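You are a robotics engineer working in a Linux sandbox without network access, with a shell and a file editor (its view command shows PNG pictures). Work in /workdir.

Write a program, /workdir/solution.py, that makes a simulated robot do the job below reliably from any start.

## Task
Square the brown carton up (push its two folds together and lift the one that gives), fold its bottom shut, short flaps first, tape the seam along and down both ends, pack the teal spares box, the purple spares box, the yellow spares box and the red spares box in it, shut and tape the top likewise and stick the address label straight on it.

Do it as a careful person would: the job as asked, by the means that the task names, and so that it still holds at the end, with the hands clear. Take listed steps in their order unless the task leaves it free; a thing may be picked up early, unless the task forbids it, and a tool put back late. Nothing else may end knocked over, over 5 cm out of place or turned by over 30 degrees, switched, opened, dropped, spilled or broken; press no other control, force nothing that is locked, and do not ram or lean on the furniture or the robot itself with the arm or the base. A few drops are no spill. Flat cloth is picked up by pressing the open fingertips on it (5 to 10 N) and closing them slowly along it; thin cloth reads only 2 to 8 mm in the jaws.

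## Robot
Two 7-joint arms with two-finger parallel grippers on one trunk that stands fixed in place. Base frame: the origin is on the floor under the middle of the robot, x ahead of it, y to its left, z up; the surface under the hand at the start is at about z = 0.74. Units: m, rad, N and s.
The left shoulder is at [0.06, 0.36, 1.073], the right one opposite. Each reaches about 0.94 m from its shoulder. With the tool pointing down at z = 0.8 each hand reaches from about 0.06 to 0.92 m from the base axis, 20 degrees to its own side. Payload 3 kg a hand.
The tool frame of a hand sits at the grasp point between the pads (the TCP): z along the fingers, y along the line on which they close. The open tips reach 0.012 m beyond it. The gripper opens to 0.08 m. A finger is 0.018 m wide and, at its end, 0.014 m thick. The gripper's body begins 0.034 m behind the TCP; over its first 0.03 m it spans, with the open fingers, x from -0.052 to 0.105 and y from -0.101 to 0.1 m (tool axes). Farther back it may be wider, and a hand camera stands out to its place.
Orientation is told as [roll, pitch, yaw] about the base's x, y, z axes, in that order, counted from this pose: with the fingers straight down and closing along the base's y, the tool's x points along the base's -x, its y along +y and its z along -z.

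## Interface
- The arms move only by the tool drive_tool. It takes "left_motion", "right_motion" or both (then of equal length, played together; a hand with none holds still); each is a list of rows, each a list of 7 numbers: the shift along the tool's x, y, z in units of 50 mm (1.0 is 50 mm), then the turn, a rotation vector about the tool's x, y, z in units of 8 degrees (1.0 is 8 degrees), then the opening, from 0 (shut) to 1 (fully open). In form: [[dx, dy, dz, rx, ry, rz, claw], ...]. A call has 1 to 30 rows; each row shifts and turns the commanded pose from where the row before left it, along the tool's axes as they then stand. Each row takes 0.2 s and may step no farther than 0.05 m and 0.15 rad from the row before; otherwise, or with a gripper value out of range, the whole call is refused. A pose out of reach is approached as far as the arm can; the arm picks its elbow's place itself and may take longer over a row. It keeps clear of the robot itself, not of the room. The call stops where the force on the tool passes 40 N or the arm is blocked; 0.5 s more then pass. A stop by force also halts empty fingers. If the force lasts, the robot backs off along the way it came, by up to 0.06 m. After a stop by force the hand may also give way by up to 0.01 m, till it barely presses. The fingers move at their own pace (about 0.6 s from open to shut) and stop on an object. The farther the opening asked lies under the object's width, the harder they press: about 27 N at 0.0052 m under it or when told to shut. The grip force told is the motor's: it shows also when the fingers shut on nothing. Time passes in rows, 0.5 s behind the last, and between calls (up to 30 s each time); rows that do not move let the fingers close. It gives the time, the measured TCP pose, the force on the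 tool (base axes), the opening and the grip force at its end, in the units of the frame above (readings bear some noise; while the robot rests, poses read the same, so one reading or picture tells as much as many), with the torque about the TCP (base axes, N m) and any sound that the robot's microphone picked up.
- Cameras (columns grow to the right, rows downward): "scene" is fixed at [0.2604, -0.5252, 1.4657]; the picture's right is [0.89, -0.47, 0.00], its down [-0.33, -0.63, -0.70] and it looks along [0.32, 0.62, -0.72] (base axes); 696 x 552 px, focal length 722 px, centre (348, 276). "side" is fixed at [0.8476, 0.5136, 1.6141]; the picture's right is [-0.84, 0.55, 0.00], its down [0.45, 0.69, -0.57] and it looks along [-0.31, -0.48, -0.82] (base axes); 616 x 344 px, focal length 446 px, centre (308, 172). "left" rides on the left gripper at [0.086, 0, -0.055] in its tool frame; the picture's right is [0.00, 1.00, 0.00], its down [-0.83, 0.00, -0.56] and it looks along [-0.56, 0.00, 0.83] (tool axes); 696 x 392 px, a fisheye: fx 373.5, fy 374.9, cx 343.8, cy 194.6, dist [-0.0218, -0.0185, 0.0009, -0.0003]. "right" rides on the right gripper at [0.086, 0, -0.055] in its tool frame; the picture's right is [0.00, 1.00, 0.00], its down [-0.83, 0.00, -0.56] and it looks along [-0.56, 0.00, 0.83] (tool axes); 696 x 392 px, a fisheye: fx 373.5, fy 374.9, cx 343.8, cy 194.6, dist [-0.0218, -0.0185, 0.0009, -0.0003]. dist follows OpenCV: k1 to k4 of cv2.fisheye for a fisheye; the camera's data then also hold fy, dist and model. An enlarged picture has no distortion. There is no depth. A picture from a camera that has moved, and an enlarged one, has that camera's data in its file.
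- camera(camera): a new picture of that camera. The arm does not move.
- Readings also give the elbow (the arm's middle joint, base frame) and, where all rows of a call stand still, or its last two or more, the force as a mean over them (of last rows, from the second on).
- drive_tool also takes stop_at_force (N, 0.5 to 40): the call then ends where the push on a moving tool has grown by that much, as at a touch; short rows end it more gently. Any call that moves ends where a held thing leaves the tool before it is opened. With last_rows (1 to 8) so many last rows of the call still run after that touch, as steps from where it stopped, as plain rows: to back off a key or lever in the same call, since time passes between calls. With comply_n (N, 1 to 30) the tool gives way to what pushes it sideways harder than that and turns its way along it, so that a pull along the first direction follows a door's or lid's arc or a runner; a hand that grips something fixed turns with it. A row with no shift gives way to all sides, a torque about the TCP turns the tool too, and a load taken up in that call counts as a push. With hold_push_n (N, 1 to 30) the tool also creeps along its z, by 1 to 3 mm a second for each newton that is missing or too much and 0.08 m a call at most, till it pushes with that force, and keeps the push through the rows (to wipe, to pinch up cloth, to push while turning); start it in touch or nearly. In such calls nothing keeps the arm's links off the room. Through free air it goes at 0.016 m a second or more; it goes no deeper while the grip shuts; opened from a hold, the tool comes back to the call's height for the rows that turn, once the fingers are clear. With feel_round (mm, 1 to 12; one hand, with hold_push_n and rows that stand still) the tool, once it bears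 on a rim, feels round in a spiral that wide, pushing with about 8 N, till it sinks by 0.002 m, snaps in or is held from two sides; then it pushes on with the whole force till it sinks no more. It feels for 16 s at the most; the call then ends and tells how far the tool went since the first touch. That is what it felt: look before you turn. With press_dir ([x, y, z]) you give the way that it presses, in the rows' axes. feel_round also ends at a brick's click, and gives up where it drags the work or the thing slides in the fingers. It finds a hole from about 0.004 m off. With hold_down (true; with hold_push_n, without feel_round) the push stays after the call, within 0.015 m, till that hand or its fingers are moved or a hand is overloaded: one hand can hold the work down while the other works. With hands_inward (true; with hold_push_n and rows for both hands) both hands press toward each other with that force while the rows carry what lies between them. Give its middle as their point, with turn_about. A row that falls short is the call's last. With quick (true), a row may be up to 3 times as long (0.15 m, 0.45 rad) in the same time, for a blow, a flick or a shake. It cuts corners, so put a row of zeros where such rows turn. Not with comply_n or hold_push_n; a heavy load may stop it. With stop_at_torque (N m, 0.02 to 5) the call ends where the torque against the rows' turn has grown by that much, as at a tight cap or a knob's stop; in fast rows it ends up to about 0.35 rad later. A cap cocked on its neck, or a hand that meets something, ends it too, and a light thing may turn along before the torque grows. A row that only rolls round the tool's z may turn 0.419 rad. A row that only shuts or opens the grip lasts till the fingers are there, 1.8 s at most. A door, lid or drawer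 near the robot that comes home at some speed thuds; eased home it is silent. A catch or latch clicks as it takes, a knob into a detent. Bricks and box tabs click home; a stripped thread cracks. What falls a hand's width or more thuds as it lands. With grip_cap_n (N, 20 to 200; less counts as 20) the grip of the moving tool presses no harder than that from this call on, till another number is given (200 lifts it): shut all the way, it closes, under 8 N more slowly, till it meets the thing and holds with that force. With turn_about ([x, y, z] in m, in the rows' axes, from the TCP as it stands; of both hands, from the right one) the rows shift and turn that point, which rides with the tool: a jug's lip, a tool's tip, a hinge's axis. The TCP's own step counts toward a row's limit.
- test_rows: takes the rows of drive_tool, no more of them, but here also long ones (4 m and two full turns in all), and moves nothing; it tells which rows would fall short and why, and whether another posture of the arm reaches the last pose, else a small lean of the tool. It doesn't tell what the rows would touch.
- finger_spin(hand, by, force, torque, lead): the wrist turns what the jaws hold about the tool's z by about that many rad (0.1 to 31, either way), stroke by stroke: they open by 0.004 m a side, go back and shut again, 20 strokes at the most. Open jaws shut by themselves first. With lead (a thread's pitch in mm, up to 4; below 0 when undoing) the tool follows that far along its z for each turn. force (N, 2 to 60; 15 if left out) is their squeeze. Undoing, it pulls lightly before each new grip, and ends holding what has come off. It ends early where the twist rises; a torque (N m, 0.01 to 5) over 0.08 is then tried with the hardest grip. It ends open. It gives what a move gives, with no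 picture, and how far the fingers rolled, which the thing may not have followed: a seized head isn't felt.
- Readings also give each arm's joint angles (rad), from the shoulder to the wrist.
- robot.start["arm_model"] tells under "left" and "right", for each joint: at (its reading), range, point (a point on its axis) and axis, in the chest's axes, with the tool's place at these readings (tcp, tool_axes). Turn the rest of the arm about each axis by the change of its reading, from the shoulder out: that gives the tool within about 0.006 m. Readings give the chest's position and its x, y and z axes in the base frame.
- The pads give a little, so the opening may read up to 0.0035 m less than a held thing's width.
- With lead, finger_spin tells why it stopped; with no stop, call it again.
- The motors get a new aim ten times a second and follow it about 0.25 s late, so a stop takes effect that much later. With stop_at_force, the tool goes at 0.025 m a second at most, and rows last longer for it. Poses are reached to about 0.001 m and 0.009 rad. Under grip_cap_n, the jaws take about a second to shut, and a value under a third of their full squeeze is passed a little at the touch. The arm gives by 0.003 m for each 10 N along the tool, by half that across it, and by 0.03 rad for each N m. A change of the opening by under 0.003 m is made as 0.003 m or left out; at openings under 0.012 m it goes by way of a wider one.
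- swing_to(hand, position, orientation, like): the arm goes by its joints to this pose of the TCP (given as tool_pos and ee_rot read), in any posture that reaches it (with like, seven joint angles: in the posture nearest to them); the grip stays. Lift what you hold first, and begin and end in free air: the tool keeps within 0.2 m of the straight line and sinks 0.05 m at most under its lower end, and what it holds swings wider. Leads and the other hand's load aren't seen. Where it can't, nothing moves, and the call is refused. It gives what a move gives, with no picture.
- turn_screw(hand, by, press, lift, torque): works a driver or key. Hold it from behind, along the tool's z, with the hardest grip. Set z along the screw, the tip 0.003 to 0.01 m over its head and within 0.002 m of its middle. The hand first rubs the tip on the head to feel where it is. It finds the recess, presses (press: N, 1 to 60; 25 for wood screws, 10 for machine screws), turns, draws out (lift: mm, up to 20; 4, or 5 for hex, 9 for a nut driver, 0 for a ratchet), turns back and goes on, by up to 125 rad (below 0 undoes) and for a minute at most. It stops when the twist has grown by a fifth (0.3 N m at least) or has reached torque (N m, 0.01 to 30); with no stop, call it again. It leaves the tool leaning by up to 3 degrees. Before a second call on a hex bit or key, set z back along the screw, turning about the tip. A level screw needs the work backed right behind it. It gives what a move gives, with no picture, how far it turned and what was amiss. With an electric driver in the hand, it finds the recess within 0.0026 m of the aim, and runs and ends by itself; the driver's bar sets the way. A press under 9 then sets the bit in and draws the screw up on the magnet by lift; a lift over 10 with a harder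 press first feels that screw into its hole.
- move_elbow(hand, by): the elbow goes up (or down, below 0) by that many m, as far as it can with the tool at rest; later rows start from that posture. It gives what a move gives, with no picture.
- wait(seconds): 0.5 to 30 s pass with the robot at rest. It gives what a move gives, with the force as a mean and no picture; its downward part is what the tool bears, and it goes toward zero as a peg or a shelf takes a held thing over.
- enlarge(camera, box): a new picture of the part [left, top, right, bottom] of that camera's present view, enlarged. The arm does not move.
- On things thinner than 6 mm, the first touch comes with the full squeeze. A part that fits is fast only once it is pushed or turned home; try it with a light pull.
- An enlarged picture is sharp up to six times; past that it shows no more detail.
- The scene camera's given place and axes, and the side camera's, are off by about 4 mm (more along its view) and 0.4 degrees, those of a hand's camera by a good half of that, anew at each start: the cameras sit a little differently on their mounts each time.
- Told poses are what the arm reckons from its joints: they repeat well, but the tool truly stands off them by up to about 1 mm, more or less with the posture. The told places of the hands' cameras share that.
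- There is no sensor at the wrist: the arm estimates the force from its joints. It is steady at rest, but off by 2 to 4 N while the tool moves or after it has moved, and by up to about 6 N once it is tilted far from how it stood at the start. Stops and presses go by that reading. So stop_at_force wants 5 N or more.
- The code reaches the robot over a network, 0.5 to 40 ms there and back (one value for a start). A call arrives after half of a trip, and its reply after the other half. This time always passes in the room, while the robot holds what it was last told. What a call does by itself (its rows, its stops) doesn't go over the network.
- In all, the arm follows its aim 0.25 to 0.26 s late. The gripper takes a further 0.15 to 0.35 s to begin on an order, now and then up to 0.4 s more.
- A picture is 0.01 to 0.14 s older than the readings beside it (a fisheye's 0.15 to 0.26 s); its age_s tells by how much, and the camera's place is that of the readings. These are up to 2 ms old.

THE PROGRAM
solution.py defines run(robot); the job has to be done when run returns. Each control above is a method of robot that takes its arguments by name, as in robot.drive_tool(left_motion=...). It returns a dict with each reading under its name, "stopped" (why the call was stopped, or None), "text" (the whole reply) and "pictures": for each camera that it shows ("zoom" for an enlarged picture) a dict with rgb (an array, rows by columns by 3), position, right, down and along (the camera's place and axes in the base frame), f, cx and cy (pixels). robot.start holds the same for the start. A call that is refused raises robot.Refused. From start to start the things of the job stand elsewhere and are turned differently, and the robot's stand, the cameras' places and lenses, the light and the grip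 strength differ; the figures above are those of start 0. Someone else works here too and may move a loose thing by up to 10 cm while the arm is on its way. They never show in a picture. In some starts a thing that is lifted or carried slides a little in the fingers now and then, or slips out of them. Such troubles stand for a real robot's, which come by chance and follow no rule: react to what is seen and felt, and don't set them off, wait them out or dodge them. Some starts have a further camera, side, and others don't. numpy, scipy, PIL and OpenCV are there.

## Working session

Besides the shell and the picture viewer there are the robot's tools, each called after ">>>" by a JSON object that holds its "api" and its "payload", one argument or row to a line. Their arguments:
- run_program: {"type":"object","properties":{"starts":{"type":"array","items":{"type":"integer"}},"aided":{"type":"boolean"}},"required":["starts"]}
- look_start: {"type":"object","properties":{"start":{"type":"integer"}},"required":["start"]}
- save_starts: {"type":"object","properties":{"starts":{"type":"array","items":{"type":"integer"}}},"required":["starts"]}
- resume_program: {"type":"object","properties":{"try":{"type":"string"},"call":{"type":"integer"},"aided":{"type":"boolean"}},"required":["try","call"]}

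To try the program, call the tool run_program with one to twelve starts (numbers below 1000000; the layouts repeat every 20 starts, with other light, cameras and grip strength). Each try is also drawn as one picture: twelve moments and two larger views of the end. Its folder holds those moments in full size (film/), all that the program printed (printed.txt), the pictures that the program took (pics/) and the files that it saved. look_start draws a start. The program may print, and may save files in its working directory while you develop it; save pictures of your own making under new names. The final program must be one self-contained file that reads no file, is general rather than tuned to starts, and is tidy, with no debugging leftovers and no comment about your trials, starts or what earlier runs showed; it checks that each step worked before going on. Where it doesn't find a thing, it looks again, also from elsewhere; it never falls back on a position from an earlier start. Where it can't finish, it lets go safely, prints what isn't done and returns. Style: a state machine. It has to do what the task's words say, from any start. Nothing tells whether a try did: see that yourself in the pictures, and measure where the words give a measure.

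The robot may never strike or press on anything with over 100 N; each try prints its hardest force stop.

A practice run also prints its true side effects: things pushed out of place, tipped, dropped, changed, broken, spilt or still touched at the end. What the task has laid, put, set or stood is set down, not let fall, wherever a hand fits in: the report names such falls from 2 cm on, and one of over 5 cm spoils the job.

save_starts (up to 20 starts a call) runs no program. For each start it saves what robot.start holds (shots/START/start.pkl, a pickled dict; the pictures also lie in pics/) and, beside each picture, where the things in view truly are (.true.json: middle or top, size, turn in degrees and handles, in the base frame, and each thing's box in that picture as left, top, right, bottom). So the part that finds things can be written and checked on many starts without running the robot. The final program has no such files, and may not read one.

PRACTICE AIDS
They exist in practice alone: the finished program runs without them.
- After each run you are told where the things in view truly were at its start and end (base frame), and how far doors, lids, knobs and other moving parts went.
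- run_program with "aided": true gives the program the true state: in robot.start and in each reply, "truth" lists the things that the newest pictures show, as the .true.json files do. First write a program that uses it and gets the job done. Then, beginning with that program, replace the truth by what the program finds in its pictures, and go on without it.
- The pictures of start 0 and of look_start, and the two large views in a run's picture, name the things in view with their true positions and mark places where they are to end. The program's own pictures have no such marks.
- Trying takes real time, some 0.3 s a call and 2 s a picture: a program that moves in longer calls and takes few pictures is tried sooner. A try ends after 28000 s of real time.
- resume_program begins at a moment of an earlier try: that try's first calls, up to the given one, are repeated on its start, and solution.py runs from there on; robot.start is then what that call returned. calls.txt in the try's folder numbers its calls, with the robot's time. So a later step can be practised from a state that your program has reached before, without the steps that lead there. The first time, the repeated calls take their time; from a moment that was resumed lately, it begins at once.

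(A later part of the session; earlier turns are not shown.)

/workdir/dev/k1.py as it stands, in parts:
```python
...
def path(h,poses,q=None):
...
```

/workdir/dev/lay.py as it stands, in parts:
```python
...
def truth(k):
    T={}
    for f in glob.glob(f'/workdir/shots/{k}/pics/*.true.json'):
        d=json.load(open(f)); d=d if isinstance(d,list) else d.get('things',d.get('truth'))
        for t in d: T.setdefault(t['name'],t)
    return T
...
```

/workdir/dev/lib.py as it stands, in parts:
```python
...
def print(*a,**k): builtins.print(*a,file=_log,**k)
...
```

View /workdir/v/m.png

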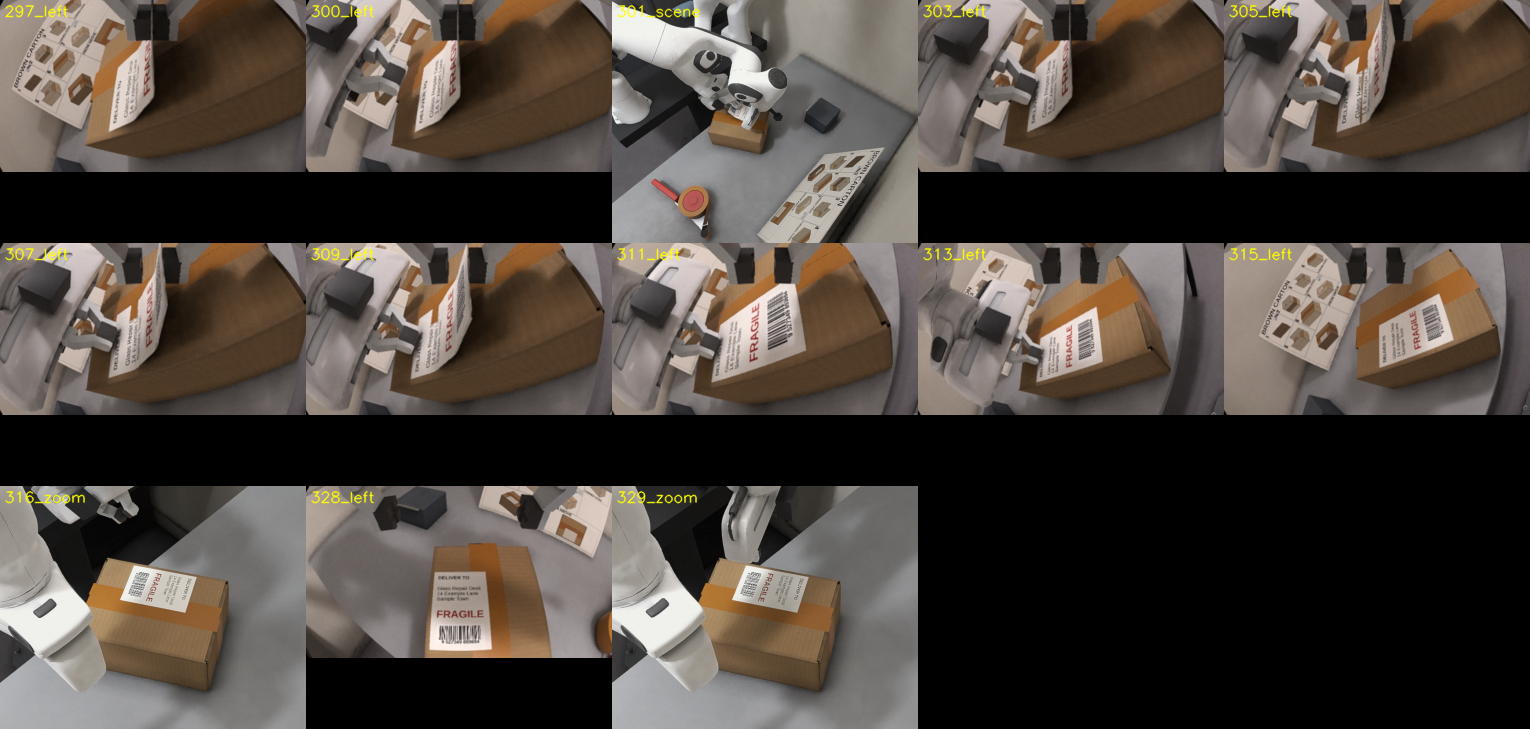

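```bash
cd /workdir; python3 dev/lay.py | cut -c1-1500; python3 - <<'E'
import sys; sys.path.insert(0,'/workdir/dev')
from lay import truth
import pickle,numpy as np
for k in range(20):
    T=truth(k); s=pickle.load(open(f'/workdir/shots/{k}/start.pkl','rb'))
    g=T.get('red tape gun'); c=T['brown carton']
    print(k,c['centre'][:2],c['yaw'],'gun',g and (g['centre'][:2],g['yaw']),'L',s['left_tool_pos'],'R',s['right_tool_pos'],np.round(s['right_ee_rot'],1))
E
```

```text
[('teal spares box', {'centre': [0.474, 0.426, 0.76], 'size': [0.05, 0.075, 0.04], 'yaw': 50.0, 'tilt': 0, 'foot_top_z': [0.74, 0.78], 'box': [424, 284, 470, 320]}), ('purple spares box', {'centre': [0.495, 0.276, 0.761], 'size': [0.046, 0.07, 0.042], 'yaw': -171.0, 'tilt': 0, 'foot_top_z': [0.74, 0.782], 'box': [368, 226, 411, 271]}), ('yellow spares box', {'centre': [0.4, 0.311, 0.756], 'size': [0.048, 0.048, 0.032], 'yaw': 1.0, 'tilt': 0, 'foot_top_z': [0.74, 0.772], 'box': [417, 222, 452, 256]}), ('red spares box', {'centre': [0.685, 0.182, 0.752], 'size': [0.04, 0.065, 0.025], 'yaw': 68.0, 'tilt': 0, 'foot_top_z': [0.74, 0.765], 'box': [269, 248, 304, 276]}), ('address label', {'centre': [0.673, 0.317, 0.815], 'size': [0.076, 0.114, 0.0], 'yaw': -72.0, 'tilt': 0, 'foot_top_z': [0.814, 0.816], 'box': [294, 267, 365, 342]})]
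0 [0.511, 0.056] -79.0 gun None L [0.4149, 0.3737, 1.0771] R [0.5559, -0.0102, 1.0318] [0. 0. 0.]
1 [0.577, -0.007] -83.0 gun None L [0.4976, 0.3669, 1.0652] R [0.4795, -0.0758, 1.0114] [-0. -0.  0.]
2 [0.623, -0.043] -70.0 gun ([0.662, -0.431], 6.0) L [0.5685, 0.3333, 1.0798] R [0.6506, -0.2235, 1.034] [0. 0. 0.]
3 [0.573, -0.035] -90.0 gun None L [0.458, 0.2723, 1.0363] R [0.492, -0.1649, 1.0836] [0. 0. 0.]
4 [0.526, 0.041] -102.0 gun None L [0.4732, 0.3688, 1.0029] R [0.6184, -0.1385, 0.9794] [0. 0. 0.]
5 [0.524, 0.04] -69.0 gun None L [0.559, 0.3661, 0.9936] R [0.5481, -0.0346, 1.0051] [0. 0. 0.]
6 [0.48, -0.072] -82.0 gun None L [0.56, 0.3224, 1.0415] R [0.593, -0.1719, 0.9756] [0. 0. 0.]
7 [0.482, 0.039] -82.0 gun None L [0.4327, 0.3626, 1.0482] R [0.4832, -0.0432, 1.0351] [ 0. -0.  0.]
8 [0.616, 0.159] -99.0 gun None L [0.4289, 0.4755, 1.0068] R [0.4077, 0.0469, 1.0777] [ 0. -0.  0.]
9 [0.483, -0.061] -90.0 gun None L [0.5765, 0.3324, 1.0274] R [0.4931, -0.1552, 1.0158] [0. 0. 0.]
10 [0.564, -0.034] -108.0 gun None L [0.5172, 0.3433, 1.049] R [0.532, -0.1055, 1.0119] [ 0. -0.  0.]
11 [0.564, 0.011] -89.0 gun None L [0.5631, 0.4087, 1.0338] R [0.4829, -0.0499, 0.983] [0. 0. 0.]
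12 [0.523, -0.035] -90.0 gun None L [0.4205, 0.304, 1.0309] R [0.5263, -0.1026, 1.076] [0. 0. 0.]
13 [0.599, 0.002] -101.0 gun None L [0.5004, 0.3561, 1.0515] R [0.6185, -0.1262, 1.0102] [0. 0. 0.]
14 [0.584, -0.072] -94.0 gun None L [0.4709, 0.327, 1.0047] R [0.5406, -0.1402, 1.0273] [0. 0. 0.]
15 [0.628, -0.054] -79.0 gun ([0.617, -0.388], -2.0) L [0.544, 0.314, 1.0717] R [0.6389, -0.2371, 1.0808] [0. 0. 0.]
16 [0.532, 0.017] -105.0 gun None L [0.4556, 0.2996, 1.0489] R [0.4828, -0.048, 0.9959] [0. 0. 0.]
17 [0.506, -0.001] -75.0 gun ([0.709, -0.461], 3.0) L [0.4583, 0.3706, 1.0769] R [0.6641, -0.1609, 1.0369] [0. 0. 0.]
18 [0.637, -0.088] -89.0 gun None L [0.5504, 0.2634, 1.0193] R [0.499, -0.242, 0.9885] [0. 0. 0.]
19 [0.573, -0.035] -90.0 gun ([0.604, -0.441], 10.0) L [0.4706, 0.2836, 1.0003] R [0.6081, -0.2017, 1.0109] [0. 0. 0.]
```

View /workdir/v/m.png

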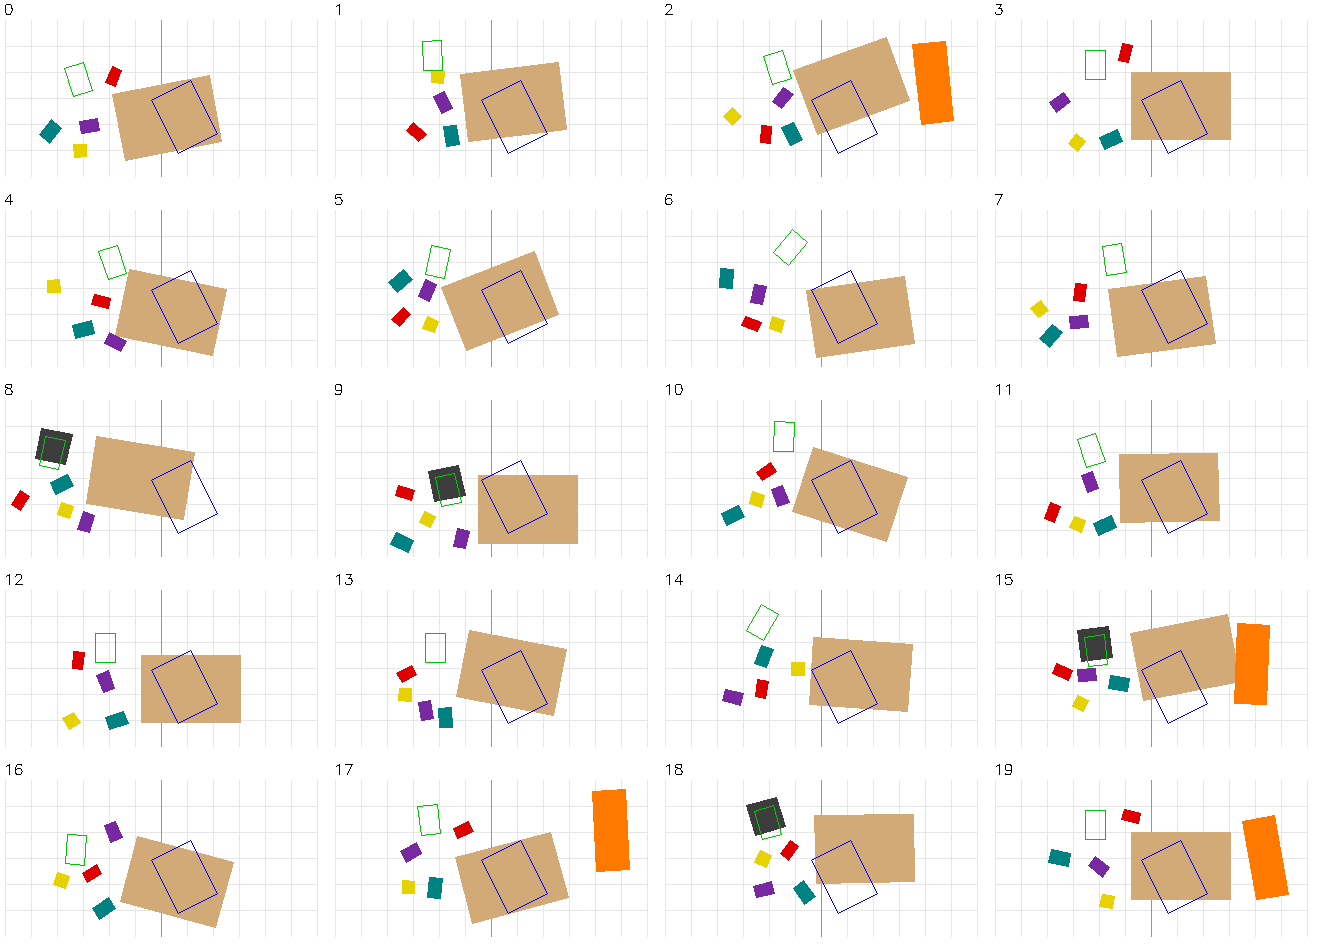

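```bash
cd /workdir; ls; ls dev; wc -l dev/*.py; cat dev/lib0.py dev/lib.py
```

```text
dev
pics
runs
shots
solution.py
start0
v
L
__pycache__
exp.py
k1.py
k4.py
kin.py
lay.py
lib.py
lib0.py
m.py
meas1.py
montage.py
steps.py
   10 dev/exp.py
   19 dev/k1.py
   32 dev/k4.py
   34 dev/kin.py
   28 dev/lay.py
   95 dev/lib.py
   65 dev/lib0.py
   14 dev/m.py
   28 dev/meas1.py
   15 dev/montage.py
  381 dev/steps.py
  721 total
import numpy as np, cv2, json, pickle
from scipy.spatial.transform import Rotation as Rot
R0 = np.diag([-1.0, 1.0, -1.0])
def rpy2R(e): return Rot.from_euler('xyz', e).as_matrix() @ R0
def R2rpy(R): return Rot.from_matrix(R @ R0).as_euler('xyz')
def Rz(a): return Rot.from_euler('z', a).as_matrix()
def Ry(a): return Rot.from_euler('y', a).as_matrix()
def Rx(a): return Rot.from_euler('x', a).as_matrix()
D = np.pi/180
class Bot:
    def __init__(s, robot):
        s.r = robot; s.last = robot.start
        s.grip = {h: min(1.0, s.last[h+'_grip_width']/0.08) for h in ('left','right')}
    def pose(s, h): return np.array(s.last[h+'_tool_pos']), rpy2R(s.last[h+'_ee_rot'])
    def rows(s, h, wps, step=0.045, ang=0.14):
        p, R = s.pose(h); out=[]
        for (q, Q, g) in wps:
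            q = p if q is None else np.array(q, float); Q = R if Q is None else Q
            if g is not None: s.grip[h]=g
            rv = Rot.from_matrix(R.T@Q).as_rotvec()
            n = max(1, int(np.ceil(np.linalg.norm(q-p)/step)), int(np.ceil(np.linalg.norm(rv)/ang)))
            d = (q-p)/n; dR = Rot.from_rotvec(rv/n).as_matrix()
            for i in range(n):
                out.append([*(R.T@d/0.05), *(rv/n/(8*D)), s.grip[h]]); R = R@dR
            p = q; R = Q
        return [[float(x) for x in r] for r in out]
    def go(s, h, p=None, R=None, g=None, step=0.045, ang=0.14, **kw):
        rows = s.rows(h, [(p,R,g)], step, ang)
        for i in range(0,len(rows),30):
            s.last = s.r.drive_tool(**{h+'_motion': rows[i:i+30]}, **kw)
            if s.last['stopped']: print('STOP', s.last['stopped']); break
        return s.last
CAM_T = np.array([0.086,0,-0.055])
def cam_pose(target, dist, yaw, pitch, off=-12*D):
    """tool pose so that the camera looks at target (off: target this far above picture centre)"""
    R = Rz(yaw)@Ry(pitch)@R0
    a = 34.3*D+off
    d = R@np.array([-np.sin(a),0,np.cos(a)])
    return np.array(target)-dist*d-R@CAM_T, R
def proj(pic, P):
    P=np.asarray(P,float); q=P-np.array(pic['position'])
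    x,y,z=q@np.array(pic['right']),q@np.array(pic['down']),q@np.array(pic['along'])
    if pic.get('model')=='fisheye':
        r=np.hypot(x,y); th=np.arctan2(r,z); k=pic['dist']
        td=th*(1+k[0]*th**2+k[1]*th**4+k[2]*th**6+k[3]*th**8); s=td/np.maximum(r,1e-9)
        return np.stack([pic['f']*x*s+pic['cx'],pic['fy']*y*s+pic['cy']],-1)
    return np.stack([pic['f']*x/z+pic['cx'],pic.get('fy',pic['f'])*y/z+pic['cy']],-1)
def ray(pic, uv):
    uv=np.asarray(uv,float); x=(uv[...,0]-pic['cx'])/pic['f']; y=(uv[...,1]-pic['cy'])/pic.get('fy',pic['f'])
    if pic.get('model')=='fisheye':
        td=np.hypot(x,y); th=td.copy(); k=pic['dist']
        for _ in range(8): th=td/(1+k[0]*th**2+k[1]*th**4+k[2]*th**6+k[3]*th**8)
        s=np.sin(th)/np.maximum(td,1e-9); x,y,z=x*s,y*s,np.cos(th)
    else: z=np.ones_like(x)
    d=x[...,None]*np.array(pic['right'])+y[...,None]*np.array(pic['down'])+z[...,None]*np.array(pic['along'])
    return d/np.linalg.norm(d,axis=-1,keepdims=True)
def onplane(pic, uv, z):
    d=ray(pic,uv); p=np.array(pic['position']); return p+d*((z-p[2])/d[...,2])[...,None]
def loadpic(f):
    p=json.load(open(f[:-4]+'.json')); p['rgb']=cv2.imread(f)[...,::-1].copy(); return p
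def zoom(robot, h, P, w):
    pic=robot.camera(camera=h)['pictures'][h]
    u,v=proj(pic,P); H,W=pic['rgb'].shape[:2]; hh=w*H/W
    l=np.clip(u-w/2,0,W-w); t=np.clip(v-hh/2,0,H-hh)
    return robot.enlarge(camera=h, box=[int(l),int(t),int(l+w),int(t+hh)])
import sys; sys.path.insert(0,'/workdir/dev')
import numpy as np, cv2, json, pickle, time
from scipy.spatial.transform import Rotation as Rot
from lib0 import R0,rpy2R,R2rpy,Rx,Ry,Rz,D,cam_pose,proj,ray,onplane,loadpic,CAM_T
np.set_printoptions(precision=4,suppress=True,linewidth=200)
A=lambda *a: np.array(a,float)
HANDS=('left','right')
def axis_rot(ax,a): ax=np.asarray(ax,float); return Rot.from_rotvec(ax/np.linalg.norm(ax)*a).as_matrix()
def frame(z,x=None,y=None):
    z=np.asarray(z,float); z=z/np.linalg.norm(z)
    if x is not None:
        x=np.asarray(x,float); x=x-z*(x@z); x/=np.linalg.norm(x); y=np.cross(z,x)
    else:
        y=np.asarray(y,float); y=y-z*(y@z); y/=np.linalg.norm(y); x=np.cross(y,z)
    return np.stack([x,y,z],1)
import os
_log=open('log.txt','a',buffering=1) if '/runs/' in os.getcwd() else sys.stdout
import builtins
def print(*a,**k): builtins.print(*a,file=_log,**k)
class Halt(Exception): pass
class Bot:
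    strict=True; trace=()
    def __init__(s, robot):
        s.r = robot; s.last = robot.start; s.T={}; s.pics=dict(robot.start.get('pictures') or {})
        s.grip = {h: (1.0 if s.last[h+'_grip_width']>0.078 else 0.0 if s.last[h+'_gripper_force']>5 else s.last[h+'_grip_width']/0.08) for h in HANDS}
        s.cmd = {h: s.pose(h) for h in HANDS}; s.note(s.last); s.n=0
    def note(s,r):
        s.last=r if 'time' in r else s.last
        s.fresh=set(); s.heard=getattr(s,'heard',[])+[l[7:] for l in r.get('text','').split('\n') if l.startswith('heard')]
        for t in r.get('truth') or []: s.T[t['name']]=t; s.fresh.add(t['name'])
        return r
    def pose(s, h): return np.array(s.last[h+'_tool_pos']), rpy2R(s.last[h+'_ee_rot'])
    def F(s,h): return np.array(s.last[h+'_force'])
    def move(s, left=None, right=None, step=0.04, ang=0.12, hold=0, base='cmd', **kw):
        """waypoints: lists of (p,R,g); same count for both hands"""
        W={h:(w if isinstance(w,list) else [w]) for h,w in (('left',left),('right',right)) if w is not None}
        cur={h:(s.pose(h) if base=='meas' else s.cmd[h]) for h in W}; rows={h:[] for h in W}
        for k in range(max(len(w) for w in W.values())):
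            seg={}; n=1
            for h in W:
                w=W[h][min(k,len(W[h])-1)]; w=tuple(w)+(None,)*(3-len(w))
                p,R=cur[h]; q=p if w[0] is None else np.array(w[0],float); Q=R if w[1] is None else w[1]
                if w[2] is not None: s.grip[h]=w[2]
                rv=Rot.from_matrix(R.T@Q).as_rotvec(); seg[h]=(q,Q,rv)
                n=max(n,int(np.ceil(np.linalg.norm(q-p)/step-1e-6)),int(np.ceil(np.linalg.norm(rv)/ang-1e-6)))
            for h in W:
                p,R=cur[h]; q,Q,rv=seg[h]; d=(q-p)/n; dR=Rot.from_rotvec(rv/n).as_matrix()
                for i in range(n):
                    rows[h].append([float(x) for x in (*(R.T@d/0.05),*(rv/n/(8*D)),s.grip[h])]); R=R@dR
                cur[h]=(q,Q)
        for h in W: rows[h]+= [[0,0,0,0,0,0,float(s.grip[h])]]*hold
        N=len(next(iter(rows.values())))
        for i in range(0,N,30):
            s.note(s.r.drive_tool(**{h+'_motion':rows[h][i:i+30] for h in W},**kw)); s.n+=1
            if s.trace: print('   call',s.n,' '.join(f"{h[0]} p={np.round(s.last[h+'_tool_pos'],2).tolist()} el={np.round(s.last[h+'_elbow'],2).tolist()} q={np.round(s.last[h+'_joint angles'],1).tolist()}".replace(', ',' ') for h in s.trace))
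            if 'out of reach' in s.last['text']:
                print('REACH',[l for l in s.last['text'].split('\n') if 'out of reach' in l])
                for h in W: cur[h]=s.pose(h)
                if s.strict: s.pic('scene'); raise Halt()
                break
            if s.last['stopped']:
                print('STOP',s.last['stopped'][:90])
                for h in W: cur[h]=s.pose(h)
                if ('limit' in s.last['stopped'] or 'blocked' in s.last['stopped']) and s.strict: s.pic('scene'); raise Halt()
                break
        for h in W: s.cmd[h]=cur[h]
        for h in W:
            e=np.linalg.norm(s.pose(h)[0]-cur[h][0]); a=np.linalg.norm(Rot.from_matrix(s.pose(h)[1].T@cur[h][1]).as_rotvec())
            if e>0.008 or a>0.06: print(f'  off {h} {e:.3f} {a:.2f}',[l for l in s.last['text'].split('\n') if ':' not in l or 'short' in l or 'sound' in l])
        return s.last
    def go(s,h,p=None,R=None,g=None,**kw): return s.move(**{h:(p,R,g)},**kw)
    def swing(s,h,p,R,like=None):
        kw={} if like is None else dict(like=[float(x) for x in like])
        s.note(s.r.swing_to(hand=h,position=[float(x) for x in p],orientation=[float(x) for x in R2rpy(R)],**kw)); s.cmd[h]=(np.array(p),R); s.n+=1
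    def elbow(s,h,by): s.n+=1; s.note(s.r.move_elbow(hand=h,by=by)); print('   elbow',h,s.last[h+'_elbow'],np.round(s.last[h+'_joint angles'],1),s.last['text'].split('\n')[0][:150])
    def wait(s,t): s.n+=1; return s.note(s.r.wait(seconds=t))
    def pic(s,c):
        s.n+=1; r=s.r.camera(camera=c); s.note(r); s.pics[c]=r['pictures'][c]; return s.pics[c]
    def zoom(s,c,P,w):
        p=s.pics[c] if c in('scene','side') and c in s.pics else s.pic(c)
        u,v=proj(p,P); H,W=p['rgb'].shape[:2]; w=min(w,H)
        l=np.clip(u-w/2,0,W-w); t=np.clip(v-w/2,0,H-w); s.n+=1
        return s.r.enlarge(camera=c,box=[int(l),int(t),int(l+w),int(t+w)])['pictures']['zoom']
    def ang(s):
        o=[]
        for n in ['right wall','left wall','back wall']+[f'{a} {b} flap' for b in('bottom','top') for a in ('left','right','front','back')]:
            k='brown carton '+n; t=s.T.get(k)
            o.append(''.join(w[0] for w in n.split()[:2])+('='+f"{t['now']:.4g}" if t and k in s.fresh else '?'))
        c=s.T.get('brown carton')
        return ' '.join(o)+(f" C={c['centre']} yaw {c['yaw']} tilt {c['tilt']}" if c else '')
    def show(s,tag,hands=HANDS,carton=True):
        L=s.last
        print(f"[{s.n}|{L['time']:.0f}s] {tag}:",' '.join(f"{h[0].upper()} {np.round(L[h+'_tool_pos'],3).tolist()} F={L[h+'_force']}".replace(', ',' ') for h in hands), ('| '+s.ang()) if carton else '',s.sounds())

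    def sounds(s): h=s.heard; s.heard=[]; return h or ''
```

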